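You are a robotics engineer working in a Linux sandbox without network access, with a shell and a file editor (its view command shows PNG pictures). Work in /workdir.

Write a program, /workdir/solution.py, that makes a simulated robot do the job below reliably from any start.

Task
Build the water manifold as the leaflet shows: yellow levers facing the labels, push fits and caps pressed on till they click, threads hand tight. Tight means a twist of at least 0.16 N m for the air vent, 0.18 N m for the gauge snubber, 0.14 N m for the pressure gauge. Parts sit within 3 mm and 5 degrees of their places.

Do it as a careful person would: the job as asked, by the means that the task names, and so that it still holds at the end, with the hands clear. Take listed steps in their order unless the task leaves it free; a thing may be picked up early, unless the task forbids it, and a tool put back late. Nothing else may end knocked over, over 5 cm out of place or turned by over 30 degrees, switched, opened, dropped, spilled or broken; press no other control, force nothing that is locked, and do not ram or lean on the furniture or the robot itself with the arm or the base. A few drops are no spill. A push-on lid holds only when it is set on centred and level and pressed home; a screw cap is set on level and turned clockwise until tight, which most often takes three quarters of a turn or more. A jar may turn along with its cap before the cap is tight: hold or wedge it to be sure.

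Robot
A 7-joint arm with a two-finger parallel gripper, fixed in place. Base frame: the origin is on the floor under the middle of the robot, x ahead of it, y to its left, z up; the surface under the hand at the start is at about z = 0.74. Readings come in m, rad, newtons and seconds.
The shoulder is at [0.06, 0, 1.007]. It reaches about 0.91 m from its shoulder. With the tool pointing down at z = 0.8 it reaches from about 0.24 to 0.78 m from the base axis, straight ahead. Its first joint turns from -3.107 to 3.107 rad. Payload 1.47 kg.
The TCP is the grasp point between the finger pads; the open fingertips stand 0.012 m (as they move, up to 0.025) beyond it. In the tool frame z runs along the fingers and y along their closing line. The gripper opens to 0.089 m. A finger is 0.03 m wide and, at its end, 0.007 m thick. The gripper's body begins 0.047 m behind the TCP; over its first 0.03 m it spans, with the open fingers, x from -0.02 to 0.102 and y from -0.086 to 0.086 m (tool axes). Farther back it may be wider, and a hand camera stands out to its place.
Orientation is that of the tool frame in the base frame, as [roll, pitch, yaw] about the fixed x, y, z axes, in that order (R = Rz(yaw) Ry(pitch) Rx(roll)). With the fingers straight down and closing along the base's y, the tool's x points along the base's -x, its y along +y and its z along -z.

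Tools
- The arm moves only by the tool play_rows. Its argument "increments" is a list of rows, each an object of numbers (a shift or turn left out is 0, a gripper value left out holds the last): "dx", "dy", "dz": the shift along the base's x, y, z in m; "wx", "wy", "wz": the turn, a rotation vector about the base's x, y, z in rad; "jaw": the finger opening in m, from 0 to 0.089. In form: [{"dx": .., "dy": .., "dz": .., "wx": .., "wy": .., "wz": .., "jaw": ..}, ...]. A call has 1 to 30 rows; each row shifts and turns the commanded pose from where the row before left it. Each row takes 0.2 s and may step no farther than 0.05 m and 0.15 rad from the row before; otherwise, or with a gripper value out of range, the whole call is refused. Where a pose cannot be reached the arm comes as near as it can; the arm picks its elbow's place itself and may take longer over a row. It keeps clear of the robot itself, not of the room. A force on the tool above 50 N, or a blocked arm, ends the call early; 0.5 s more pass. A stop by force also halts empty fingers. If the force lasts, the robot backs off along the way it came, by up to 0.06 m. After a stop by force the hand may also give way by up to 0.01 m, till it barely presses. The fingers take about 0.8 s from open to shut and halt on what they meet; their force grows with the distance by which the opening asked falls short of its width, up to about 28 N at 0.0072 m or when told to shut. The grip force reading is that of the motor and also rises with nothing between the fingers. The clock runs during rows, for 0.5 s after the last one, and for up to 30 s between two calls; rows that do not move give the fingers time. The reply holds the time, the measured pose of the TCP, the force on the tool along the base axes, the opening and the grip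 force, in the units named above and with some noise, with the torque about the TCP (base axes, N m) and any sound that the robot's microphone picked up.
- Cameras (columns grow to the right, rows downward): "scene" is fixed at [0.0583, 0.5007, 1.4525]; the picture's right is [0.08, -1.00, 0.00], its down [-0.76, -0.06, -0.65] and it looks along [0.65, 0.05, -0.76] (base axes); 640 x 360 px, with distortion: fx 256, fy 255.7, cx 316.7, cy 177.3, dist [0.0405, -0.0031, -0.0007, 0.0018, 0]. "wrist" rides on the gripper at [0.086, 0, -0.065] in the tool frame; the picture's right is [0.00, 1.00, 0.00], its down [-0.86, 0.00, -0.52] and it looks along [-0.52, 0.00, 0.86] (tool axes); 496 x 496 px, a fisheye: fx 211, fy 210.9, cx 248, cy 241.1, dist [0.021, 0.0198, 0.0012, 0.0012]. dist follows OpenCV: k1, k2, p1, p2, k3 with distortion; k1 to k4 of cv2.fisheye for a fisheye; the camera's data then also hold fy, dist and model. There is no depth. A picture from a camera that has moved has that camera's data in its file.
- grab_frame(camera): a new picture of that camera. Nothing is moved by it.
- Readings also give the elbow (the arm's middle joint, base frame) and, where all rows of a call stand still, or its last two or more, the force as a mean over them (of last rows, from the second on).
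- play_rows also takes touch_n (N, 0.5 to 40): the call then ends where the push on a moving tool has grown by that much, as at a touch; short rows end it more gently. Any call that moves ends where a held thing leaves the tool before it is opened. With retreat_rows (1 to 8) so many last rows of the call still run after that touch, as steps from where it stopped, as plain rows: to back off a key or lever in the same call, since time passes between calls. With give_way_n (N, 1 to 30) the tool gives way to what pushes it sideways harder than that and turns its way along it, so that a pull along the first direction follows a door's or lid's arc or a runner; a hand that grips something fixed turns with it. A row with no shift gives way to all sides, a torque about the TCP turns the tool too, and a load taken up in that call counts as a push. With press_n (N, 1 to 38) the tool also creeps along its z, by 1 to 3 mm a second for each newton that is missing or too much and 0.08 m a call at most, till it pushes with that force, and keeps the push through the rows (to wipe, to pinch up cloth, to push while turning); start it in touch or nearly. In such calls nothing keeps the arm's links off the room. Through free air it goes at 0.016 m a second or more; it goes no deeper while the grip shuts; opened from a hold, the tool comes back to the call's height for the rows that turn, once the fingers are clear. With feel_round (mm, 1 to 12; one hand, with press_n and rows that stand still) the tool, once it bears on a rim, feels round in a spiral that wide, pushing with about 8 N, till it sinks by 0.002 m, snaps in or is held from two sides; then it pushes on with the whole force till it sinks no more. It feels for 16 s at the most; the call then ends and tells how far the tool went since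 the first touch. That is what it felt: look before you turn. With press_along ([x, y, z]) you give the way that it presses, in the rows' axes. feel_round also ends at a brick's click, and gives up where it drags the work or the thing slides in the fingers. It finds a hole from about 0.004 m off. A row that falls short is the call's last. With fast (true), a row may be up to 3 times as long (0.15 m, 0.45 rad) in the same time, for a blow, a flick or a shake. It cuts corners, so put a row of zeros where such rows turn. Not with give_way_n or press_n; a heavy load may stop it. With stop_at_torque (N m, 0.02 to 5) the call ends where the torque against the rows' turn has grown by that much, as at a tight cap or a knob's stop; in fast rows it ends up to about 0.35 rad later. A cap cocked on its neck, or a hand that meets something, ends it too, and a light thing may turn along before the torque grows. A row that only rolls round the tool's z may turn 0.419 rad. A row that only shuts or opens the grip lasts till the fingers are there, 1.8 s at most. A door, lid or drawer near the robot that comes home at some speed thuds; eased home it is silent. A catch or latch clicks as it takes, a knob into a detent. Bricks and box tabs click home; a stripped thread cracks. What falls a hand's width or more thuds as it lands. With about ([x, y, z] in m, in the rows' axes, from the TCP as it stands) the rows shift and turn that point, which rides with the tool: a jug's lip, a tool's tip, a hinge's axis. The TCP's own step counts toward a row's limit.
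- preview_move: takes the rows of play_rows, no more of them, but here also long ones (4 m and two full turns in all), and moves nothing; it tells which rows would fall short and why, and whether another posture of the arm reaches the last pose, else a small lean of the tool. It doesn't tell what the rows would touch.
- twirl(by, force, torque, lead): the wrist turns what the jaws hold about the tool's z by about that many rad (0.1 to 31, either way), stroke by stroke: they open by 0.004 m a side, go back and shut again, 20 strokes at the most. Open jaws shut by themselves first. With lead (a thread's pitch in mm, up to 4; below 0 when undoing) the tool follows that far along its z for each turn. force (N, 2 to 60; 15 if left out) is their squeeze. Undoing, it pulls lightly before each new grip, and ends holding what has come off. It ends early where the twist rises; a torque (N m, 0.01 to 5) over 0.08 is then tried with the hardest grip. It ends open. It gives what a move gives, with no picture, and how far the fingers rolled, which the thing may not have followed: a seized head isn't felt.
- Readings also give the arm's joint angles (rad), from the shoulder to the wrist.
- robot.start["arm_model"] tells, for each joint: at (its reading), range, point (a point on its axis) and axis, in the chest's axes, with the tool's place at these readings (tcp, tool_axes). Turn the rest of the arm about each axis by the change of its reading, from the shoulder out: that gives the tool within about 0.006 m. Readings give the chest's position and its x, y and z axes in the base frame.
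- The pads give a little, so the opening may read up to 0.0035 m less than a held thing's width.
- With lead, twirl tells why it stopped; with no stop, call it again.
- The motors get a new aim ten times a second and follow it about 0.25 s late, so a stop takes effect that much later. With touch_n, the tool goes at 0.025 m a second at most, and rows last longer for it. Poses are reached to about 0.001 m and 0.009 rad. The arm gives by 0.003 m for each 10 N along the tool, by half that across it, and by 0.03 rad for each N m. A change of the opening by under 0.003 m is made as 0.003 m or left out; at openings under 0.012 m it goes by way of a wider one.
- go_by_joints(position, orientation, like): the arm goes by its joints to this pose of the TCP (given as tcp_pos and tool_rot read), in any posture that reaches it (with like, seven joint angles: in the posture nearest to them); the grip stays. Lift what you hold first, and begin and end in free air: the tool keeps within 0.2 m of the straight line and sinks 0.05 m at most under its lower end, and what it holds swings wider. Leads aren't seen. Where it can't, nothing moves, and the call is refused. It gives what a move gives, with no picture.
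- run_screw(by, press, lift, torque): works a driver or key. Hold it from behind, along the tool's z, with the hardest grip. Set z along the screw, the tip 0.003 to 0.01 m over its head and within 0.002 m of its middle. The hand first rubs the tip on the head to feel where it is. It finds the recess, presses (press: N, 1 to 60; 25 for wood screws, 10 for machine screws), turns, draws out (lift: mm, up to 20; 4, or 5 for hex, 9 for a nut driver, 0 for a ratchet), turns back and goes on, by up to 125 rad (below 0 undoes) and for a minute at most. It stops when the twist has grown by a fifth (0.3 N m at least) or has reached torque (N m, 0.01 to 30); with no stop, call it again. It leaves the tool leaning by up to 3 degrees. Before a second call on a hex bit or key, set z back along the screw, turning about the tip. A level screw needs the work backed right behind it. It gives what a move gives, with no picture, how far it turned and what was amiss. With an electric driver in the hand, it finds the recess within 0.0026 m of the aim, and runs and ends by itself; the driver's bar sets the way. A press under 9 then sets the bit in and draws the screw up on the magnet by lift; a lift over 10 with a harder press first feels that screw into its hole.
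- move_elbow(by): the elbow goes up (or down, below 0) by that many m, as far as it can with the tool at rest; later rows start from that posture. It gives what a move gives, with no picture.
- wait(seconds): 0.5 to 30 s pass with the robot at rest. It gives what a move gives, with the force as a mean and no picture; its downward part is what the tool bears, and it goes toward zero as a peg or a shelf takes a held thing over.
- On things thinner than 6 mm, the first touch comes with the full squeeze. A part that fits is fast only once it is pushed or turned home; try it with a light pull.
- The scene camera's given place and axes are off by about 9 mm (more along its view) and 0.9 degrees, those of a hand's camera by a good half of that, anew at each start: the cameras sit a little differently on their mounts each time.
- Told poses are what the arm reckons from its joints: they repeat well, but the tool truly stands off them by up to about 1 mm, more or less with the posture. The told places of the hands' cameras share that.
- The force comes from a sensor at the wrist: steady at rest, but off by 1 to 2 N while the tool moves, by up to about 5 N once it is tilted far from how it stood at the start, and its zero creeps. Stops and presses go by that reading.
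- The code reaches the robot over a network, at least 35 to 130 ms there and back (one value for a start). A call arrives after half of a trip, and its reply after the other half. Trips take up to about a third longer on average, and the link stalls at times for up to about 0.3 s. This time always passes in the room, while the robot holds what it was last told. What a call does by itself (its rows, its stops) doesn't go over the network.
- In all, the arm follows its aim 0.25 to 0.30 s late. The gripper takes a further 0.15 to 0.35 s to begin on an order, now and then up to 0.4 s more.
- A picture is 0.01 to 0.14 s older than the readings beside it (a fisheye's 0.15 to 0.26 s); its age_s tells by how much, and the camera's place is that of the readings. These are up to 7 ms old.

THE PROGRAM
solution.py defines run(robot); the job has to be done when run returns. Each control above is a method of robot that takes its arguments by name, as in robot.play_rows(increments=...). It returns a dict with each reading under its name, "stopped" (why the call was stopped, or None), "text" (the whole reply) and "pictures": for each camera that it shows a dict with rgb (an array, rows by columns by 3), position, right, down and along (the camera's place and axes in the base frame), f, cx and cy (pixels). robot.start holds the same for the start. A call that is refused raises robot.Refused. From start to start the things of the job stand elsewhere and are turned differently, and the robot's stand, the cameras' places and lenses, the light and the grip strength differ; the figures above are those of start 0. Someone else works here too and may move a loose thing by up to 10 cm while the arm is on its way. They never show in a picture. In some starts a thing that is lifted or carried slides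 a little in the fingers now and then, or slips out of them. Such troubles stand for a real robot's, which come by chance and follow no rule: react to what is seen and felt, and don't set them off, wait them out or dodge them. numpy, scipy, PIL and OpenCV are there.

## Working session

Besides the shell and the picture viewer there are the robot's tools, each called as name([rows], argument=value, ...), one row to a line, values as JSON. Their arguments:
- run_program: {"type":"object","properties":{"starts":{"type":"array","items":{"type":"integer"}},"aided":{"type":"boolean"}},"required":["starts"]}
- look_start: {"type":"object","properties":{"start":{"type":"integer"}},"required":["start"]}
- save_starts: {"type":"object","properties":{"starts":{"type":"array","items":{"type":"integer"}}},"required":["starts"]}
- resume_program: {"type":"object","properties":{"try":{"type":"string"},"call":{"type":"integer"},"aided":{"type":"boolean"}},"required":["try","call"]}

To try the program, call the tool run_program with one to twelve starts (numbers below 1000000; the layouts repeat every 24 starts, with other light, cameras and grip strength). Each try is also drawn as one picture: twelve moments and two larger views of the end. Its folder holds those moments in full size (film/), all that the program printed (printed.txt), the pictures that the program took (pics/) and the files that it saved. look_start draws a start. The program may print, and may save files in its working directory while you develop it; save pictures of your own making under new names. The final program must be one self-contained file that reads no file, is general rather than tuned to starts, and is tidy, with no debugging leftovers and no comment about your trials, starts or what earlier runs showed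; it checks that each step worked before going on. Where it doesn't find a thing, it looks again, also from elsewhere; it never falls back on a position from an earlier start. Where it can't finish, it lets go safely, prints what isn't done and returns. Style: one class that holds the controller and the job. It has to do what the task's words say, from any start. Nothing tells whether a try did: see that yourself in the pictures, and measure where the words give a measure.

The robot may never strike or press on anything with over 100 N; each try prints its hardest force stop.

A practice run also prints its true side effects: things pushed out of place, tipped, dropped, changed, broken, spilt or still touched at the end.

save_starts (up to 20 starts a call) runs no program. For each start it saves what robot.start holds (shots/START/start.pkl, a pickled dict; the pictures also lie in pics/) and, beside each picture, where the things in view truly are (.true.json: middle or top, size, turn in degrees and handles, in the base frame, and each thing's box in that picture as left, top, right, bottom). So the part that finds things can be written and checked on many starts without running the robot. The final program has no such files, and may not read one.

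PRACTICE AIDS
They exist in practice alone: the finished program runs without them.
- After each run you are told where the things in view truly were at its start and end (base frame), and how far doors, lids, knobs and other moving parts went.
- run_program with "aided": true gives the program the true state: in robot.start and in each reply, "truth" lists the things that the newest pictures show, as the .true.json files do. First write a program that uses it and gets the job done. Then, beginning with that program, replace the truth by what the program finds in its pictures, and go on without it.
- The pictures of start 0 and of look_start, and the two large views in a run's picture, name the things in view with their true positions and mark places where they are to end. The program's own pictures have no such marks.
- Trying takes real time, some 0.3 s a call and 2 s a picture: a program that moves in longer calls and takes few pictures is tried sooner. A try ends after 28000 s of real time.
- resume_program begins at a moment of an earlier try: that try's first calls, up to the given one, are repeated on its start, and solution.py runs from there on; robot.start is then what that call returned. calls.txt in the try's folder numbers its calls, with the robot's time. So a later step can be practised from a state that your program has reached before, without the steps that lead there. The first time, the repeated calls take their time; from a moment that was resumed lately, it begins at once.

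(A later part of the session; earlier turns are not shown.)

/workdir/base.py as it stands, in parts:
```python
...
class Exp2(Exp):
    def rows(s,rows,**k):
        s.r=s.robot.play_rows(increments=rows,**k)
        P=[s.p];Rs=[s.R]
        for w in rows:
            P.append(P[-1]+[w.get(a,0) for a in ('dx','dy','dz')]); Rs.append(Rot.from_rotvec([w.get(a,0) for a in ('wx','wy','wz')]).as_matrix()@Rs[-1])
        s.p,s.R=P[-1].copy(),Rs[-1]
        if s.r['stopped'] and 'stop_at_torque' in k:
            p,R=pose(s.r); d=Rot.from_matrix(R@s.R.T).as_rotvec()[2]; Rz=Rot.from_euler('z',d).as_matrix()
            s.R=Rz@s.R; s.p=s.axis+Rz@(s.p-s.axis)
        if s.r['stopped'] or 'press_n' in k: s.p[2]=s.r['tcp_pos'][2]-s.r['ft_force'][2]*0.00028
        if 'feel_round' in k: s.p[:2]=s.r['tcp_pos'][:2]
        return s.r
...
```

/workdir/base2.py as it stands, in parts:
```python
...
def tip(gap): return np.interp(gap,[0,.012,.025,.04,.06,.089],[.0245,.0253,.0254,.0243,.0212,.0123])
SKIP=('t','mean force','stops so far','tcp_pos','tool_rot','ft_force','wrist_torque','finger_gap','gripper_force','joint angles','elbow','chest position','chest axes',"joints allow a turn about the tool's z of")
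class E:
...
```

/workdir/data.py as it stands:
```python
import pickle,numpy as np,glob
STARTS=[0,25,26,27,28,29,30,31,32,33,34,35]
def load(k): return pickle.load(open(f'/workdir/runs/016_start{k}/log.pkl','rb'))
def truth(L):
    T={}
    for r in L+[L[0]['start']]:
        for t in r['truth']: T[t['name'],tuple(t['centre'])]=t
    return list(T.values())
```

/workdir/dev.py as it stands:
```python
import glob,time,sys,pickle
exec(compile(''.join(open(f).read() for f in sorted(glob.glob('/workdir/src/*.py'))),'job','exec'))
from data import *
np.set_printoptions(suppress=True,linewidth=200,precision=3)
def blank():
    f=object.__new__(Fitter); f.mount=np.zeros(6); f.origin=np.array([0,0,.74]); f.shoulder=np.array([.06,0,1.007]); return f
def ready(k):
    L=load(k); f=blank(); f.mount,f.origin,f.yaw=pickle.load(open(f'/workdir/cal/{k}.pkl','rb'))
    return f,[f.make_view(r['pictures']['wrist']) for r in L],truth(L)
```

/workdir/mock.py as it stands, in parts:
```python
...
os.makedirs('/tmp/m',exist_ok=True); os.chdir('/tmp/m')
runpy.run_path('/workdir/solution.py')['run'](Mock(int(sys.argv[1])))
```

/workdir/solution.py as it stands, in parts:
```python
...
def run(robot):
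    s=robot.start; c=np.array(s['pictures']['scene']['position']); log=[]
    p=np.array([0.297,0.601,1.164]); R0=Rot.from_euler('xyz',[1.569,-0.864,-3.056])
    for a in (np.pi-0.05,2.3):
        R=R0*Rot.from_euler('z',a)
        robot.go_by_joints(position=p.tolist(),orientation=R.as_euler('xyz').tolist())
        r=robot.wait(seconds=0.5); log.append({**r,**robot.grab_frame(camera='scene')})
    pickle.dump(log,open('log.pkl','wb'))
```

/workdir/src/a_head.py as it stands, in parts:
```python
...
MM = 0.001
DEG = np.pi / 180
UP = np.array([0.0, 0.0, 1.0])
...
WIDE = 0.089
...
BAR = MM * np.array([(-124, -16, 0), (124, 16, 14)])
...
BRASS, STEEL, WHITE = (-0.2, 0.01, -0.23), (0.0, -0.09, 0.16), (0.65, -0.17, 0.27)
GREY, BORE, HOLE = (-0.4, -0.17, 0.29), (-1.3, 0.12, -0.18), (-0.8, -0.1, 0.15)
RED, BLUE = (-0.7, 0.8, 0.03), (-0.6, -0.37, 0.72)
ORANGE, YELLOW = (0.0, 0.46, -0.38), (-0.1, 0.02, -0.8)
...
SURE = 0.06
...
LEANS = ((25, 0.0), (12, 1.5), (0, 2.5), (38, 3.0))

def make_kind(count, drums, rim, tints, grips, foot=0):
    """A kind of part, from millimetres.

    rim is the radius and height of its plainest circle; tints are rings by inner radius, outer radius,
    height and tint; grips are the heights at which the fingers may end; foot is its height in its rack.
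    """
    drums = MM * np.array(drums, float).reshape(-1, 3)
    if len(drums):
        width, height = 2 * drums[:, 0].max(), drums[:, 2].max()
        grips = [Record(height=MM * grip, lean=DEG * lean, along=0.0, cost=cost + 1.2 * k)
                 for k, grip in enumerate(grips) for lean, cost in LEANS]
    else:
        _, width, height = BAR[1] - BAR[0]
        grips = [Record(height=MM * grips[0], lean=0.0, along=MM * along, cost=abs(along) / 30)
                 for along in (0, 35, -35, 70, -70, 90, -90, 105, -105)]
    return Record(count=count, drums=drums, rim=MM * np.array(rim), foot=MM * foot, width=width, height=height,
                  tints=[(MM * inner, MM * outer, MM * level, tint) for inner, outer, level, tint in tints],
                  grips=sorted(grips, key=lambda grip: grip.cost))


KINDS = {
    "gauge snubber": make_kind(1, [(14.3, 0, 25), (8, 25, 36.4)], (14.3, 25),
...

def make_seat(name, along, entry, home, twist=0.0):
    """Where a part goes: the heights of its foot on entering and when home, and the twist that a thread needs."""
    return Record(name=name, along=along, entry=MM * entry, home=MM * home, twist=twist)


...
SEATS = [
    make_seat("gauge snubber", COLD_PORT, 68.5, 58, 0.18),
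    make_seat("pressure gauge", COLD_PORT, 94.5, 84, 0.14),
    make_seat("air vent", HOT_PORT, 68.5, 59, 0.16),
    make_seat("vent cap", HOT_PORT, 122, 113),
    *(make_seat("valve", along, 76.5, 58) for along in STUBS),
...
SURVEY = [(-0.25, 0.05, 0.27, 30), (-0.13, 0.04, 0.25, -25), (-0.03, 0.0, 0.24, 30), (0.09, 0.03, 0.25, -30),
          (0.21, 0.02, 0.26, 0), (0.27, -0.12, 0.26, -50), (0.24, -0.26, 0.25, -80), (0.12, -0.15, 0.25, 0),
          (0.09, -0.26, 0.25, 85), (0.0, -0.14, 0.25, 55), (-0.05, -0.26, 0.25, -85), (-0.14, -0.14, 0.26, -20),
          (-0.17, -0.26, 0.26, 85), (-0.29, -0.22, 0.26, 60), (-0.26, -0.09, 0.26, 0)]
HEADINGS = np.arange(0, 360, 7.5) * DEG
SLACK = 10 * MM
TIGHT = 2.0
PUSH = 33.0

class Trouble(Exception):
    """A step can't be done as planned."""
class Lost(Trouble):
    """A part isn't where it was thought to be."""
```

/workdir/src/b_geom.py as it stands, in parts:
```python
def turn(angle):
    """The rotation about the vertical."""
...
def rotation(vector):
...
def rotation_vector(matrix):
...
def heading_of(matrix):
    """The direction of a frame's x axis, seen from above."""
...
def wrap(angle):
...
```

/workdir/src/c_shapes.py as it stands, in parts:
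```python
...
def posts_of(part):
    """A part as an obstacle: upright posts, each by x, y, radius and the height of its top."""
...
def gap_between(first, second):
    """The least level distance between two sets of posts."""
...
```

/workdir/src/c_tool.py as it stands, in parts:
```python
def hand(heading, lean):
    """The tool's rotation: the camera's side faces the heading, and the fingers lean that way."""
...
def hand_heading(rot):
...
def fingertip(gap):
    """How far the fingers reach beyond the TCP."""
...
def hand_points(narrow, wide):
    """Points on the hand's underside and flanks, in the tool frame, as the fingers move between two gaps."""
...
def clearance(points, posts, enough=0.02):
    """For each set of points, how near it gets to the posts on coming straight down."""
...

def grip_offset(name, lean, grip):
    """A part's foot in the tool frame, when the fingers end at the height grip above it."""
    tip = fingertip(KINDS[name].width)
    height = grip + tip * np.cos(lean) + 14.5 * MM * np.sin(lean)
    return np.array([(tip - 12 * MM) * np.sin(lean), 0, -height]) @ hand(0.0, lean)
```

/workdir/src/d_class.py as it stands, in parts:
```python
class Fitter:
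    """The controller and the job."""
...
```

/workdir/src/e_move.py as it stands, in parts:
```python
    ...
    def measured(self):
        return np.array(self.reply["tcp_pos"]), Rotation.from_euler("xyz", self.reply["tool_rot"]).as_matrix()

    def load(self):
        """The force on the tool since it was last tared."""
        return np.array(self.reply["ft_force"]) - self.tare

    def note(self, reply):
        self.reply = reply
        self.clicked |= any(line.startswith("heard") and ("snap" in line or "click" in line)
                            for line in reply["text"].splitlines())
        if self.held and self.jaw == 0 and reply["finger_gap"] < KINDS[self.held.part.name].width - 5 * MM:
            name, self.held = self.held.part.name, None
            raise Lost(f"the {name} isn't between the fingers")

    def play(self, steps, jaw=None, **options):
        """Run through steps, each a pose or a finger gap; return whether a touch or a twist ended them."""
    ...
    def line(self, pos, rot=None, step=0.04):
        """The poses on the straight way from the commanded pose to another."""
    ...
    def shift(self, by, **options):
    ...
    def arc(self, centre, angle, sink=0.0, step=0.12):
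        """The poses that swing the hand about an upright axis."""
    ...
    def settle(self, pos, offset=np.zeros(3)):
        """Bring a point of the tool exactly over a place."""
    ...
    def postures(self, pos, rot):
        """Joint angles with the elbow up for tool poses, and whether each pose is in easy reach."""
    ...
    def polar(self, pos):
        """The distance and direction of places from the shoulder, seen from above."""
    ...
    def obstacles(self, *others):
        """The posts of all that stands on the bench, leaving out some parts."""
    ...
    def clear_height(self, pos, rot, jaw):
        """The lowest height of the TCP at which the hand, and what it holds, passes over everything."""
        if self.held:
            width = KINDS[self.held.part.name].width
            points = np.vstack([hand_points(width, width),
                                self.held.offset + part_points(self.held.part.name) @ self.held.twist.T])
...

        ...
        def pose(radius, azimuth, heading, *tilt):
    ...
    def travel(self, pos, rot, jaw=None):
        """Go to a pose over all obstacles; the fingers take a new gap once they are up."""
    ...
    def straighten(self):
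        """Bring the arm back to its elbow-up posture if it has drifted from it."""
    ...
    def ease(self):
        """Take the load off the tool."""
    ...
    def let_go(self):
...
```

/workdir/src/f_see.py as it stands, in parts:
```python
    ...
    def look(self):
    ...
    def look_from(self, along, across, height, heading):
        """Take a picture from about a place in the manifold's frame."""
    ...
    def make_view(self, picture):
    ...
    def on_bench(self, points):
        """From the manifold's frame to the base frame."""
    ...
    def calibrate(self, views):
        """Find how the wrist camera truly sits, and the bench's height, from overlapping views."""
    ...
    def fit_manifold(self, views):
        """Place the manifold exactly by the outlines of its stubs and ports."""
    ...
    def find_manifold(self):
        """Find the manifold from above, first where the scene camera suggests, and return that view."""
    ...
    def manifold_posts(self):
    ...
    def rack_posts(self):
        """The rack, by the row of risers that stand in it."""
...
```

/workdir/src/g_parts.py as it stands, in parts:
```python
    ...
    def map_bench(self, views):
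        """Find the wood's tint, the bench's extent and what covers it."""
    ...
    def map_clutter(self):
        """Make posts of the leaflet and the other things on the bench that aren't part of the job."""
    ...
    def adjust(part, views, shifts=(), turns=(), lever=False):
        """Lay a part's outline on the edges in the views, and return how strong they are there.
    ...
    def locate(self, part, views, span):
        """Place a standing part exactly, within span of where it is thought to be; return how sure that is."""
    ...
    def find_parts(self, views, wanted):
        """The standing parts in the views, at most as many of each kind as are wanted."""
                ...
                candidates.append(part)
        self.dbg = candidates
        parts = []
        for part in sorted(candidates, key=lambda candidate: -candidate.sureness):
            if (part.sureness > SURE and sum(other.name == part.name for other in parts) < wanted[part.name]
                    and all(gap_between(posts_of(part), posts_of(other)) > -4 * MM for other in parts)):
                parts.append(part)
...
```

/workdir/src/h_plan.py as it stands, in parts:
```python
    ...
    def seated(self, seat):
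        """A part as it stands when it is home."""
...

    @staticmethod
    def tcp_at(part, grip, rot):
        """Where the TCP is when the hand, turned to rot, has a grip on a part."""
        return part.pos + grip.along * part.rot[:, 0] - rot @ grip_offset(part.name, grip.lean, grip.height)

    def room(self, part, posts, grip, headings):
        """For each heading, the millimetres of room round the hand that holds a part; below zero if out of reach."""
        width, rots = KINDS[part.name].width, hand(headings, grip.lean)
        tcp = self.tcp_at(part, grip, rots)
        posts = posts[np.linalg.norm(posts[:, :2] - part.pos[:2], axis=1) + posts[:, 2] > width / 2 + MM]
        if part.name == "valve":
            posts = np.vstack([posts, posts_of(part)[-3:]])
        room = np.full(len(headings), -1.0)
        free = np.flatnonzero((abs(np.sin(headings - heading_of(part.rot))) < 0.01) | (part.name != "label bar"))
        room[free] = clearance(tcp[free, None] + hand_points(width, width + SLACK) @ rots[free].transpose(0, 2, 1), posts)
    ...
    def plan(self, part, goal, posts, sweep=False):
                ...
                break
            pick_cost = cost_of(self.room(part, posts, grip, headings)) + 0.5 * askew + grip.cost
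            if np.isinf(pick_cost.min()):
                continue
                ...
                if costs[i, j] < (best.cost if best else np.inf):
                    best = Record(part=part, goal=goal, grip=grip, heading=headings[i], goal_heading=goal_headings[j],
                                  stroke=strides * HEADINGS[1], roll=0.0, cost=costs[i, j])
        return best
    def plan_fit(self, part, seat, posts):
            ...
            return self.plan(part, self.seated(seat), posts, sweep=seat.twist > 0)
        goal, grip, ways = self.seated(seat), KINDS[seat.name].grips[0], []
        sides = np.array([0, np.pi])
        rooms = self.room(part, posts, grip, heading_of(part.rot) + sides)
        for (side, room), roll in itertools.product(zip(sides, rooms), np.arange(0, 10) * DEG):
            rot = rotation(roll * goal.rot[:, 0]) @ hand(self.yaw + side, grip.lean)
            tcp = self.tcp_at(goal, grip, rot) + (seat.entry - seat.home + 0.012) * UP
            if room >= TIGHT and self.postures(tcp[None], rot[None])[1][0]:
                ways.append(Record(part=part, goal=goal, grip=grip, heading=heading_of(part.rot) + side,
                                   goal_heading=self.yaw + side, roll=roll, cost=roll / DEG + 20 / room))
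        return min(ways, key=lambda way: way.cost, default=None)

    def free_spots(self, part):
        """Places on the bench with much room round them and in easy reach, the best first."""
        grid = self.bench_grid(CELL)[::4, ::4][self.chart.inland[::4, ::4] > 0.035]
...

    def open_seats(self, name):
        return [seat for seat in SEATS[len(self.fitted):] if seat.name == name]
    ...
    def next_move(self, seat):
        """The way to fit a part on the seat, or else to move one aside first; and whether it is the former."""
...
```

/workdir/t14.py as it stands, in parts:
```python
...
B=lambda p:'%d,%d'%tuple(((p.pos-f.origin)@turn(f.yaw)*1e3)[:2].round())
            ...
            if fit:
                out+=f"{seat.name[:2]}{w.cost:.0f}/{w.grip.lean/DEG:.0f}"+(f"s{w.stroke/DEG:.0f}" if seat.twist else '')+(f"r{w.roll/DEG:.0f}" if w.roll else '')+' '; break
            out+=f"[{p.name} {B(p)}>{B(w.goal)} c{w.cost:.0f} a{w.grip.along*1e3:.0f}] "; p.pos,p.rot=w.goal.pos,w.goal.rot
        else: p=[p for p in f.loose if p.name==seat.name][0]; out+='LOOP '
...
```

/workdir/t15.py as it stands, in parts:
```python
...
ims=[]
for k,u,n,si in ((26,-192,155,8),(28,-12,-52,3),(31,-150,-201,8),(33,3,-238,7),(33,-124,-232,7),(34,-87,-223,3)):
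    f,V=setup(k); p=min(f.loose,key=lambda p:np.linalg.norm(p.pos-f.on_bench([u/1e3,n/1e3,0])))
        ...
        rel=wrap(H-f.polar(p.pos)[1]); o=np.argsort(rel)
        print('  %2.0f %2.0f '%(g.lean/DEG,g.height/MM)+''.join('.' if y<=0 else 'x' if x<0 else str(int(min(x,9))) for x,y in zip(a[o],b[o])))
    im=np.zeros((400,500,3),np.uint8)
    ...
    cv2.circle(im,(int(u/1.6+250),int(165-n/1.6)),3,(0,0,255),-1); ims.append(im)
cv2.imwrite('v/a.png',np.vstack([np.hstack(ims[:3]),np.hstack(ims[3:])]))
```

```bash
cd /workdir; python3 - <<'E'
s=open('/workdir/src/a_head.py').read()
a=s.index('def make_kind'); b=s.index('KINDS = {')
s=s[:a]+'''def make_grip(width, height, lean, cost, ahead=0, centre=(0, 0), flat=False):
    """A way to hold a part, from millimetres and degrees.

    height is where the fingers end above its foot; ahead is how far it sits toward the pads' front edge;
    centre is the middle of the grip in its own frame; a flat grip closes along the part's y only.
    """
    return Record(width=MM * width, height=MM * height, lean=DEG * lean, cost=cost, ahead=MM * ahead,
                  centre=MM * np.array([*centre, 0]), flat=flat)


def round_grips(width, *heights):
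    return [make_grip(width, height, lean, cost + 1.2 * k + ahead / 2, ahead)
            for k, height in enumerate(heights) for lean, cost in LEANS
            for ahead in (0, 8) if not ahead or (k == 0 and lean < 20)]


def make_kind(count, drums, rim, tints, grips, foot=0):
    """A kind of part, from millimetres.

    rim is the radius and height of its plainest circle; tints are rings by inner radius, outer radius,
    height and tint; foot is its height in its rack.
    """
    drums = MM * np.array(drums, float).reshape(-1, 3)
    return Record(count=count, drums=drums, rim=MM * np.array(rim), foot=MM * foot,
                  width=grips[0].width, height=max(drums[:, 2], default=BAR[1, 2]),
                  tints=[(MM * inner, MM * outer, MM * level, tint) for inner, outer, level, tint in tints],
                  grips=sorted(grips, key=lambda grip: grip.cost))


'''+s[b:]
a=s.index('KINDS = {'); b=s.index('def make_seat')
s=s[:a]+'''OVER_LEVER = [make_grip(36, 34, lean, cost + 12, centre=(0, -4.5), flat=True) for lean, cost in LEANS]
ALONG_BAR = [make_grip(32, 3, 0, abs(x) / 30, centre=(x, 0), flat=True) for x in (0, 35, -35, 70, -70, 90, -90, 105, -105)]
KINDS = {
    "gauge snubber": make_kind(1, [(14.3, 0, 25), (8, 25, 36.4)], (14.3, 25),
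                               [(10, 13, 25, STEEL), (0, 6, 36.4, BRASS)], round_grips(28.6, 4, 11)),
    "pressure gauge": make_kind(1, [(12, 0, 19), (25, 19, 38)], (24, 38),
                                [(4, 19, 38, WHITE)], round_grips(50, 12, 22)),
    "air vent": make_kind(1, [(12, 0, 20), (18.5, 20, 52), (4, 52, 63)], (18.5, 52),
                          [(7, 16, 52, BRASS)], round_grips(37, 25, 35)),
    "vent cap": make_kind(1, [(8.3, 0, 13)], (8.3, 13), [(0, 6, 13, ORANGE)], round_grips(16.6, 3)),
    "valve": make_kind(5, [(13, 0, 57), (13.5, 57, 60)], (8, 60),
                       [(9.5, 12.5, 60, WHITE), (0, 6, 60, BORE)], round_grips(27, 34, 43) + OVER_LEVER),
    "red riser": make_kind(2, [(8.2, 0, 102)], (7.5, 102),
                           [(0, 5, 102, BRASS), (0, 4, 44, RED)], round_grips(17, 50, 68), 8),
    "blue riser": make_kind(3, [(8.2, 0, 102)], (7.5, 102),
                            [(0, 5, 102, BRASS), (0, 4, 44, BLUE)], round_grips(17, 50, 68), 8),
    "label bar": make_kind(1, [], (10, 14), [(11.5, 13.5, 14, WHITE), (0, 7, 14, HOLE)], ALONG_BAR),
    "test cap": make_kind(5, [(12.5, 0, 21)], (12.5, 21), [(0, 10, 21, GREY)], round_grips(25, 4, 9)),
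}


'''+s[b:]
open('/workdir/src/a_head.py','w').write(s)
s=open('/workdir/src/c_tool.py').read()
a=s.index('def grip_offset')
s=s[:a]+'''def tcp_at(part, grip, rot):
    """Where the TCP is when the hand, turned to rot, has a grip on a part."""
    tip = fingertip(grip.width)
    back = (tip - 12 * MM) * np.sin(grip.lean) + grip.ahead
    height = grip.height + tip * np.cos(grip.lean) + 14.5 * MM * np.sin(grip.lean)
    return part.pos + part.rot @ grip.centre + rot @ (np.array([-back, 0, height]) @ hand(0.0, grip.lean))
'''
open('/workdir/src/c_tool.py','w').write(s)
s=open('/workdir/src/h_plan.py').read()
a=s.index('    @staticmethod\n    def tcp_at'); b=s.index('    def room')
s=s[:a]+s[b:]
s=s.replace("self.tcp_at","tcp_at").replace("width, rots = KINDS[part.name].width, hand(","width, rots = grip.width, hand(")
s=s.replace('''+ posts[:, 2] > width / 2 + MM]
        if part.name == "valve":''','''+ posts[:, 2] > KINDS[part.name].width / 2 + MM]
        if part.name == "valve" and not grip.flat:''').replace('''| (part.name != "label bar"))''','''| (not grip.flat))''')
s=s.replace('''                break
            pick_cost''','''                break
            if grip.flat and goal.pos[2] > self.origin[2] + 0.02:
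                continue
            pick_cost''')
open('/workdir/src/h_plan.py','w').write(s)
s=open('t15.py').read()
s=s.replace("(31,-150,-201,8),(33,3,-238,7),(33,-124,-232,7),(34,-87,-223,3)","").replace("[-4:]","").replace("print('  %2.0f %2.0f '%(g.lean/DEG,g.height/MM)","print('  %2.0f %2.0f %1.0f %d '%(g.lean/DEG,g.height/MM,g.ahead/MM,g.flat)").replace("cv2.imwrite","#")
open('t15.py','w').write(s)
s=open('t14.py').read().replace("w.grip.along*1e3","w.grip.centre[0]*1e3"); open('t14.py','w').write(s)
E
python3 t15.py
```

```text
26 valve r 0.769 yaw rel az -112
   0 34 0 0 ...........xx....................xxxx...........
   0 34 8 0 ........xxxx..............xxx......xxxxxx.......
   0 34 0 1 .............................................x..
  12 34 0 0 .......xxxxx....................................
  12 34 8 0 .......xxxxx...............xxx..................
  12 34 0 1 ................................................
  25 34 0 0 ......xxxxxxx...................................
  25 34 0 1 .....................2..........................
  38 34 0 0 ......xxxxxxx.................0.................
  38 34 0 1 .....................9..........................
   0 43 0 0 .........xxxx....................xxxx...........
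  12 43 0 0 .......xxxxxx...................................
  25 43 0 0 ......xxxxxxx.................0.................
  38 43 0 0 ......xxxxxxx...............0000................
28 vent cap r 0.666 yaw rel az 38
   0  3 0 0 ................................................
   0  3 8 0 .....................14542......................
  12  3 0 0 ................................................
  12  3 8 0 ......................132.......................
  25  3 0 0 ......................111.......................
  38  3 0 0 .........................1......................
```

```bash
cd /workdir; python3 - <<'E'
s=open('/workdir/src/h_plan.py').read()
s=s.replace('''                    best = Record(part=part, goal=goal, grip=grip, heading=headings[i], goal_heading=goal_headings[j],
                                  stroke=strides * HEADINGS[1], roll=0.0, cost=costs[i, j])''','''                    best = Record(part=part, grip=grip, heading=headings[i], pos=goal.pos, cost=costs[i, j],
                                  rot=turn(goal_headings[j] - headings[i]) @ part.rot, stroke=strides * HEADINGS[1])''')
a=s.index('        goal, grip, ways = self.seated'); b=s.index('    def free_spots')
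s=s[:a]+'''        goal, grip, ways = self.seated(seat), KINDS[seat.name].grips[0], []
        sides, rolls = np.array([0, np.pi]), np.arange(0, 11) * DEG
        for side, room in zip(sides, self.room(part, posts, grip, heading_of(part.rot) + sides)):
            rots = rotation(np.outer(rolls, goal.rot[:, 0])) @ hand(self.yaw + side, grip.lean)
            high, low = (rolls[self.postures(tcp_at(goal, grip, rots) + rise * UP, rots)[1]]
                         for rise in (seat.entry - seat.home + 0.012, 0.01))
            if room >= TIGHT and len(high) and len(low):
                high, low = (rotation(angles[0] * goal.rot[:, 0]) @ goal.rot for angles in (high, low))
                ways.append(Record(part=part, grip=grip, heading=heading_of(part.rot) + side, pos=goal.pos,
                                   rot=high, low_rot=low, cost=np.arccos(high[2, 2]) / DEG + 20 / room))
        return min(ways, key=lambda way: way.cost, default=None)

'''+s[b:]
s=s.replace('''    def open_seats''','''    def plan_down(self):
        """A free spot on which to stand the part in the hand."""
        part, grip, posts = self.held.part, self.held.grip, self.obstacles()
        for pos, yaw in itertools.product(self.free_spots(part), np.array([0, 60, -60, 120, -120, 180]) * DEG):
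            spot = Record(name=part.name, pos=pos, rot=turn(self.yaw + yaw))
            if self.room(spot, posts, grip, hand_heading(spot.rot @ self.held.twist.T)[None])[0] > TIGHT:
                return spot
        raise Trouble(f"there is no room to put the {part.name} down")

    def open_seats''')
open('/workdir/src/h_plan.py','w').write(s)
s=open('t14.py').read().replace("w.goal.pos,w.goal.rot","w.pos,w.rot").replace("B(w.goal)","B(w)").replace('''(f"r{w.roll/DEG:.0f}" if w.roll else '')''',"''"); open('t14.py','w').write(s)
s=open('/workdir/src/g_parts.py').read()
s=s.replace("        self.dbg = candidates\n        parts = []","        parts, manifold = [], self.manifold_posts()")
s=s.replace("and all(gap_between(posts_of(part), posts_of(other)) > -4 * MM for other in parts)):","and gap_between(posts_of(part), np.vstack([manifold, *map(posts_of, parts)])) > -4 * MM):")
open('/workdir/src/g_parts.py','w').write(s)
s=open('/workdir/src/e_move.py').read()
s=s.replace("KINDS[self.held.part.name].width - 5 * MM","self.held.grip.width - 5 * MM").replace("width = KINDS[self.held.part.name].width","width = self.held.grip.width")
open('/workdir/src/e_move.py','w').write(s)
E
cat > src/i_job.py <<'E'

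    # ---- Handling parts ----

    def in_hand(self):
        """The held part, placed by the tool's measured pose."""
        tcp, rot = self.measured()
        part = self.held.part
        part.pos, part.rot = tcp + rot @ self.held.offset, rot @ self.held.twist
        return part

    def hold(self, part, grip):
        """Note how a part sits between the closed fingers."""
        tcp, rot = self.measured()
        offset, twist = (part.pos - tcp) @ rot, rot.T @ part.rot
        offset[1] = -(twist @ grip.centre)[1]
        self.held = Record(part=part, grip=grip, offset=offset, twist=twist)

    def tool_for(self, pos, rot):
        """The tool's pose that gives the held part a pose."""
        tool = rot @ self.held.twist.T
        return pos - tool @ self.held.offset, tool

    def pick(self, way):
        """Look at a part once more from above, and take it."""
        part, grip, rot = way.part, way.grip, hand(way.heading, way.grip.lean)
        self.straighten()
        pos = tcp_at(part, grip, rot)
        self.travel(np.r_[pos[:2], max(pos[2] + 0.05, self.clear_height(pos, rot, WIDE))], rot, WIDE)
        if self.locate(part, [self.look()], 5 * MM) < SURE:
            raise Lost(f"the {part.name} isn't where it was")
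        if part.name == "label bar":
            rot = hand(way.heading + np.arcsin(np.sin(heading_of(part.rot) - way.heading) * np.cos(heading_of(part.rot) - way.heading)), grip.lean)
        pos, gap = tcp_at(part, grip, rot), grip.width + SLACK
        above = np.r_[pos[:2], min(self.pos[2], self.clear_height(pos, rot, gap) - 0.01)]
        self.play(self.line(above, rot) + [gap], gap)
        self.settle(pos)
        if self.shift((pos[2] - self.measured()[0][2]) * UP, touch_n=5) and self.measured()[0][2] > pos[2] + 3 * MM:
            raise Lost(f"the hand met something on its way to the {part.name}")
        self.play([0.0])
        if abs(self.reply["finger_gap"] - grip.width) > 3.5 * MM:
            raise Lost(f"the fingers didn't get the {part.name}")
        self.loose = [other for other in self.loose if other is not part]
        self.hold(part, grip)
        self.play(self.line(self.pos + 0.028 * UP, step=0.01))

    def check_hold(self):
        """See how the part sits in the fingers now; it may have slid or turned."""
        view, part, (_, rot) = self.look(), self.in_hand(), self.measured()
        self.tare = np.array(self.reply["ft_force"])
        for span in (8 * MM, 2 * MM):
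            strength = self.adjust(part, [view], [span * np.cross(rot[:, 1], UP), span * UP], [span / 0.07 * rot[:, 1]])
        if part.name == "valve" and not self.held.grip.flat:
            for span in (12 * DEG, 3 * DEG):
                self.adjust(part, [view], turns=[span * part.rot[:, 2]], lever=True)
        self.hold(part, self.held.grip)
        return strength

    def bring(self, pos, rot):
        """Carry the held part to just above a place, and line it up there."""
        self.travel(*self.tool_for(pos + 0.012 * UP, rot))
        self.check_hold()
        self.play(self.line(*self.tool_for(pos + 0.005 * UP, rot)))
        self.settle(pos, self.held.offset)

    def lower(self, height):
        """Lower the held part till it touches or its foot is at a height; return how far above that it is."""
        self.shift((height - self.in_hand().pos[2]) * UP, touch_n=4)
        return self.in_hand().pos[2] - height

    def put_down(self, spot):
        self.bring(spot.pos + 0.005 * UP, spot.rot)
        if self.lower(spot.pos[2] - 8 * MM) > 14 * MM:
            raise Lost("the spot isn't free")
        self.ease()
        part = self.in_hand()
        part.pos[2], part.rot = spot.pos[2], turn(heading_of(part.rot))
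        self.let_go()
        self.loose.append(part)

    # ---- Fitting ----

    def enter(self, seat, way):
        """Start the held part on its seat, feeling for the way in if it lands on the rim."""
        mouth = self.on_bench([seat.along, 0, seat.entry])
        self.bring(mouth, way.rot)
        self.clicked = False
        depth = min(seat.entry - seat.home, 0.022)
        if self.lower(mouth[2] - depth) > depth - 3 * MM and not self.clicked:
            self.play([(self.pos, self.rot)] * 2, press_n=9, feel_round=4, press_along=[0, 0, -1])
            self.pos[2] -= max(0.0, self.load()[2]) * 0.7 * MM
            if self.in_hand().pos[2] > mouth[2] - 2 * MM and not self.clicked:
                raise Trouble(f"the {seat.name} doesn't go on")

    def press(self, depth):
        """Push straight down in steps, till a click, the full force, or depth is passed."""
        floor = self.measured()[0][2] - depth
        for _ in range(25):
            load = self.load()
            if self.clicked or load[2] > PUSH or self.measured()[0][2] < floor:
                break
            self.shift(np.r_[np.clip(0.15 * load[:2], -1, 1), -np.clip((PUSH - load[2]) / 6, 1.5, 4)] * MM)
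        self.ease()

    def press_from_above(self, seat, rise):
        """Push a part home with the fingertips on its top; it stands rise above its home."""
        part = self.seated(seat)
        top = part.pos + (KINDS[seat.name].height + rise) * UP
        gap = {"valve": 14 * MM, "label bar": 22 * MM}.get(seat.name, 0.0)
        posts = self.obstacles()
        posts = posts[np.linalg.norm(posts[:, :2] - top[:2], axis=1) > 0.01]
        for lean, heading in itertools.product(np.array([25, 38, 12]) * DEG, np.array([90, 75, 105, 60, 120]) * DEG):
            rot = hand(self.yaw + heading, lean)
            pos = top - rot @ [-14 * MM, 0, fingertip(gap)]
            if (self.postures(pos[None] + 0.02 * UP, rot[None])[1][0]
                    and clearance((pos + hand_points(gap, gap) @ rot.T)[None], posts)[0] > TIGHT * MM):
                break
        else:
            raise Trouble(f"the top of the {seat.name} is out of reach")
        self.fitted.append(Record(name=part.name, pos=part.pos + rise * UP, rot=part.rot))
        try:
            self.travel(pos + 0.012 * UP, rot, gap)
        finally:
            self.fitted.pop()
        self.settle(pos)
        self.tare, self.clicked = np.array(self.reply["ft_force"]), False
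        self.shift(-(0.018 + rise) * UP, touch_n=5)
        self.press(self.measured()[0][2] - pos[2] + rise + 8 * MM)
        self.shift(0.02 * UP)

    def screw_on(self, seat, way):
        """Turn the held part clockwise, stroke by stroke, till it is hand tight."""
        centre, held = self.in_hand().pos, self.held
        start, idle = hand_heading(self.rot), self.reply["wrist_torque"][2]
        turned, snug, twist = 0.0, False, 0.0
        while twist < seat.twist + SPARE_TWIST:
            used = wrap(start - hand_heading(self.rot))
            if turned > 5.5 * 2 * np.pi:
                raise Trouble(f"the {seat.name} doesn't get tight")
            if used > way.stroke - 2 * DEG:
                self.held = None
                self.play([held.grip.width + SLACK, *self.arc(centre, used, step=0.14), 0.0])
                self.held, used = held, 0.0
            angle = min(way.stroke - used, 3 * DEG if snug else np.pi)
            before = hand_heading(self.rot)
            stopped = self.play(self.arc(centre, -angle, THREAD_LEAD * angle / (2 * np.pi)), stop_at_torque=0.18)
            turned += abs(wrap(before - hand_heading(self.rot))) + 0.01
            twist = self.reply["wrist_torque"][2] - idle
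            snug = twist > 0.13 or (snug and used < 10 * DEG) or stopped
        self.ease()
        return turned

    def slide_on(self, seat, way):
        """Lower the bar along the risers till the palm is just above them."""
        self.play(self.line(*self.tool_for(way.pos + 0.011 * UP, way.low_rot), step=0.005), touch_n=6)
        self.ease()

    def inspect(self, seat):
        """The part on a seat as it is seen from the front, or None."""
        part = self.seated(seat)
        self.fitted.append(Record(name=part.name, pos=part.pos + 0.01 * UP, rot=part.rot))
        try:
            view = self.look_from(seat.along, -0.10, seat.home + KINDS[seat.name].height + 0.12, 0)
        finally:
            self.fitted.pop()
        for span in (12 * MM, 3 * MM):
            part.sureness = self.adjust(part, [view], [span * UP, 2 * MM * part.rot[:, 0]])
        if part.name == "valve":
            for span in (15 * DEG, 3 * DEG):
                self.adjust(part, [view], turns=[span * UP], lever=True)
        return part if part.sureness > SURE else None

    def install(self, seat, way):
        self.enter(seat, way)
        if seat.twist:
            self.screw_on(seat, way)
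        elif seat.name == "label bar":
            self.slide_on(seat, way)
        else:
            self.press(self.in_hand().pos[2] - way.pos[2] + 4 * MM)
        self.let_go()
        clicked = self.clicked
        part = self.inspect(seat)
        if not part:
            raise Lost(f"the {seat.name} isn't on its seat")
        if not seat.twist and not clicked:
            self.press_from_above(seat, max(0.0, part.pos[2] - way.pos[2]))
            self.inspect(seat)
        self.fitted.append(self.seated(seat))

    # ---- The job ----

    def take_stock(self, views=()):
        """Look over the bench for the parts that are still to be fitted, from other places too if one is missing."""
        wanted, views = {name: len(self.open_seats(name)) for name in KINDS}, list(views)
        for aside, turned in ((0.0, 0), (0.04, -35)):
            views += [self.look_from(x + aside, y + aside, z, heading + turned * np.sign(heading or 1))
                      for x, y, z, heading in SURVEY[::-1 if turned else 1]]
            if not self.chart:
                self.calibrate(views)
                if self.fit_manifold(views) < SURE:
                    raise Trouble("the manifold's stubs aren't to be seen")
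                self.map_bench(views)
            self.loose = self.find_parts(views, wanted)
            if len(self.loose) == sum(wanted.values()):
                break

    def recover(self):
        """Get clear after a mishap, stand down what is in the hand, and look at the bench anew."""
        if self.held:
            self.ease()
            self.shift(0.03 * UP, touch_n=12)
            self.put_down(self.plan_down())
        else:
            self.let_go()
        self.take_stock()

    def fit(self, seat):
        for _ in range(ATTEMPTS):
            try:
                for _ in range(6):
                    way, fits = self.next_move(seat)
                    self.pick(way)
                    if fits:
                        return self.install(seat, way)
                    self.put_down(way)
            except Trouble as trouble:
                print(f"Trying again: {trouble}.")
                self.recover()
        raise Trouble(f"the {seat.name} couldn't be fitted")

    def run(self):
        try:
            self.take_stock([self.find_manifold()])
            self.fixtures = np.vstack([self.manifold_posts(), self.rack_posts()])
            self.map_clutter()
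            for seat in SEATS:
                self.fit(seat)
            print("The manifold is built.")
        except Trouble as trouble:
            print(f"Stopped: {trouble}. Not done: {', '.join(seat.name for seat in SEATS[len(self.fitted):])}.")
        self.look_from(0, -0.16, 0.34, 0)


def run(robot):
    Fitter(robot).run()
E
sed -i 's/^PUSH = 33.0/PUSH = 33.0\nSPARE_TWIST = 0.18\nTHREAD_LEAD = 1.6 * MM\nATTEMPTS = 4/' src/a_head.py
cat > devlog.py <<'E'


# ======== development only ========
import pickle as _pk, time as _tm, traceback as _tb
_F = open('trace.txt', 'w', buffering=1); _PICS = []; _N = [0]
np.set_printoptions(suppress=True, linewidth=250, precision=1)
_SKIP = ('t','mean force','stops so far','tcp_pos','tool_rot','ft_force','wrist_torque','finger_gap','gripper_force','joint angles','elbow','chest position','chest axes',"joints allow a turn about the tool's z of")
def _B(s, p): return (p - s.origin) @ turn(s.yaw) * 1e3
def _L(s, *a): print('%d %.0f' % (_N[0], s.reply['t']), *a, file=_F)
def _P(s, p): return '%s %s yaw %.1f tilt %.1f' % (p.name, _B(s, p.pos), wrap(heading_of(p.rot) - s.yaw) / DEG, np.arccos(min(1, p.rot[2, 2])) / DEG)
class _Rb:
    def __init__(s, robot): s.r = robot; s.start = robot.start; s.Refused = robot.Refused; s.f = None
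    def __getattr__(s, n):
        def call(**k):
            r = getattr(s.r, n)(**k); _N[0] += 1; f = s.f
            if n == 'grab_frame':
                p = dict(r['pictures'][k['camera']]); p['rgb'] = cv2.imencode('.png', p['rgb'])[1]
                with open('pics.pkl', 'ab') as o: _pk.dump(dict(n=_N[0], pic=p, truth=r.get('truth'), reply={a: b for a, b in f.reply.items() if a != 'truth'}, held=f.held, mount=f.mount, origin=f.origin, yaw=f.yaw, wood=f.wood), o)
            elif n != 'wait' or 'heard' in r['text']:
                t = np.array(r['tcp_pos']); R = Rotation.from_euler('xyz', r['tool_rot']).as_matrix()
                ex = [l[:170] for l in r['text'].split('\n') if l.split(':')[0] not in _SKIP]
                print('    %d %.1f' % (_N[0], r['t']), len(k.get('increments', ())), {a: b for a, b in k.items() if a not in ('increments', 'position', 'orientation', 'like')} or '',
                      ('foot %s' % _B(f, t + R @ f.held.offset)) if f.held else 'tcp %s' % _B(f, t), 'e', (t - f.pos) * 1e3, 'F', r['ft_force'] - f.tare, 'T', r['wrist_torque'][2], 'g %.1f' % (r['finger_gap'] * 1e3), 'j3 %.1f' % r['joint angles'][2], ex or '', file=_F)
            return r
        return call
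def _wrap(name, before=None, after=None):
    raw = Fitter.__dict__[name]; fn = getattr(Fitter, name)
    def w(s, *a, **k):
        st = before(s, *a) if before else None
        try: r = fn(s, *a, **k)
        except Trouble as e:
            if not hasattr(e, 'told'): e.told = 1; _L(s, 'TROUBLE in', name, e)
            raise
        if after: after(s, r, st, *a)
        return r
    setattr(Fitter, name, w)
def _hold(s): p = s.in_hand(); return p.pos.copy(), p.rot.copy()
def _hold2(s, r, st):
    p = s.in_hand(); R = s.measured()[1]; w = rotation_vector(p.rot @ st[1].T); m = p.rot[:, 2] - st[1][:, 2]; d = p.pos - st[0]; fw = np.cross(UP, R[:, 1])
    _L(s, 'HOLD', p.name, 'str %s foot fw %.1f up %.1f tilt %.1f yaw %.1f' % (r and round(r, 2), d @ fw * 1e3, d[2] * 1e3, w @ R[:, 1] / DEG, w[2] / DEG))
def _stock(s, r, st, *a):
    _L(s, 'STOCK', len(s.loose), 'origin', (s.origin * 1e3), 'yaw %.2f' % (s.yaw / DEG), 'mount', s.mount * 1e3)
    for p in s.loose: _L(s, '  ', _P(s, p), '%.2f' % p.sureness)
def _loc(s, r, st, p, v, span):
    if len(v) == 1: _L(s, 'LOCATE', p.name, '%.2f' % r, _B(s, p.pos) - _B(s, st))
_wrap('check_hold', _hold, _hold2)
_wrap('take_stock', None, _stock)
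_wrap('locate', lambda s, p, *a: p.pos.copy(), _loc)
_wrap('next_move', None, lambda s, r, st, seat: _L(s, 'MOVE', 'fit' if r[1] else 'aside', _P(s, r[0].part), '>', _B(s, r[0].pos), 'lean %.0f h %.0f ahead %.0f flat %d head %.0f cost %.1f' % (r[0].grip.lean / DEG, r[0].grip.height * 1e3, r[0].grip.ahead * 1e3, r[0].grip.flat, wrap(r[0].heading - s.yaw - np.pi / 2) / DEG, r[0].cost)))
_wrap('inspect', None, lambda s, r, st, seat: _L(s, 'INSPECT', r and (_P(s, r), 'rise %.1f' % ((r.pos[2] - s.origin[2] - seat.home) * 1e3), '%.2f' % r.sureness), 'clicked', s.clicked))
_wrap('screw_on', None, lambda s, r, st, *a: _L(s, 'SCREWED', r))
for _n in ('pick', 'enter', 'press', 'press_from_above', 'put_down', 'recover', 'slide_on', 'install', 'fit'):
    if _n in Fitter.__dict__: _wrap(_n, lambda s, *a, n=_n: n in ('install', 'fit') or _L(s, n))
def run(robot):
    rb = _Rb(robot); f = rb.f = Fitter(rb); t0 = _tm.time()
    try: f.run()
    except Exception: print(_tb.format_exc()[-700:]); _F.write(_tb.format_exc())
    print('real %.0f s' % (_tm.time() - t0))
E
cat > build.sh <<'E'
cd /workdir; cat src/*.py > solution.py; [ "$1" = final ] || cat devlog.py >> solution.py; python3 -m py_compile solution.py; wc -l solution.py
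E
sh build.sh
cat > mock2.py <<'E'
# kinematic mock: perception is replaced by the stored survey's results
import sys,os,pickle,numpy as np
from scipy.spatial.transform import Rotation as Rot
from data import *
k=int(sys.argv[1]); L=load(k); os.makedirs('/tmp/m%d'%k,exist_ok=True); os.chdir('/tmp/m%d'%k)
if os.path.exists('pics.pkl'): os.remove('pics.pkl')
G={}; exec(compile(open('/workdir/solution.py').read(),'/workdir/solution.py','exec'),G); F=G['Fitter']; S={}
class Mock:
    class Refused(Exception): pass
    def __init__(s): s.start=L[0]['start']; s.p=np.array(s.start['tcp_pos']); s.R=Rot.from_euler('xyz',s.start['tool_rot']); s.g=.089; s.t=0; s.T=0; s.worst=1; s.miss=0
    def rep(s,text=''): return {**s.start,'t':s.t,'text':text,'tcp_pos':list(s.p),'tool_rot':list(s.R.as_euler('xyz')),'pictures':{},'finger_gap':s.g,'wrist_torque':[0,0,s.T]}
    def play_rows(s,increments,**k):
        assert 1<=len(increments)<=30; f=S['f']; P=[];R=[]
        for w in increments:
            d=[w.get(a,0) for a in('dx','dy','dz')];r=[w.get(a,0) for a in('wx','wy','wz')]
            assert np.linalg.norm(d)<=.05 and np.linalg.norm(r)<=.15,w
            s.p=s.p+d; s.R=Rot.from_rotvec(r)*s.R; s.t+=.2 if 'touch_n' not in k else max(.2,np.linalg.norm(d)/.025); P.append(s.p);R.append(s.R.as_matrix())
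            if 'jaw' in w: s.g=w['jaw'] or S['w']; s.t+=.8*(len(w)==1)
        ok=f.postures(np.array(P),np.array(R))[1]
        if not ok.all(): print('  unreachable',(~ok).sum(),'of',len(ok),'r',f.polar(np.array(P)[~ok])[0].round(2)[:3],'z',np.array(P)[~ok,2].round(2)[:3],len(f.fitted),f.held and f.held.part.name)
        s.t+=.6; s.T=s.T+.03 if 'stop_at_torque' in k else s.T
        return s.rep('heard: snap' if f.held and len(increments)==1 and not k else '')
    def go_by_joints(s,position,orientation,like): s.p=np.array(position); s.R=Rot.from_euler('xyz',orientation); return s.rep()
    def wait(s,seconds): s.t+=seconds; return s.rep()
    def grab_frame(s,camera): return {'pictures':{camera:L[0]['pictures']['wrist']},'truth':[]}
init=F.__init__
def ini(f,r): init(f,r); S['f']=f
F.__init__=ini
def cal(f,v): f.mount,f.origin,f.yaw=pickle.load(open(f'/workdir/cal/{k}.pkl','rb'))
F.calibrate=cal; F.fit_manifold=lambda f,v:1; mb=F.map_bench
F.map_bench=lambda f,v: mb(f,[f.make_view(r['pictures']['wrist']) for r in L])
F.find_parts=lambda f,v,w: pickle.load(open(f'/workdir/cal/p{k}.pkl','rb'))[1]
F.locate=lambda *a:1; F.adjust=lambda *a,**k:1; pk=F.pick
def pick(f,w): S['w']=w.grip.width; pk(f,w)
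F.pick=pick
m=Mock(); G['run'](m); print('sim time',m.t)
E
time python3 mock2.py 0 2>&1 | tail -30
```

```text
1407 solution.py
  unreachable 2 of 2 r [0.4 0.4] z [0.8 0.8] 3 None
  unreachable 1 of 3 r [0.4] z [0.8] 3 vent cap
  unreachable 2 of 2 r [0.7 0.7] z [0.9 0.9] 15 None
  unreachable 2 of 16 r [0.7 0.7] z [0.9 1. ] 15 None
  unreachable 2 of 3 r [0.5 0.5] z [0.8 0.8] 15 test cap
  unreachable 2 of 3 r [0.5 0.5] z [0.8 0.8] 17 test cap
  unreachable 2 of 3 r [0.5 0.5] z [0.8 0.8] 18 test cap
The manifold is built.
real 61 s
sim time 672.7000000000096
real	1m1.355s
user	0m56.219s
sys	0m5.195s
```

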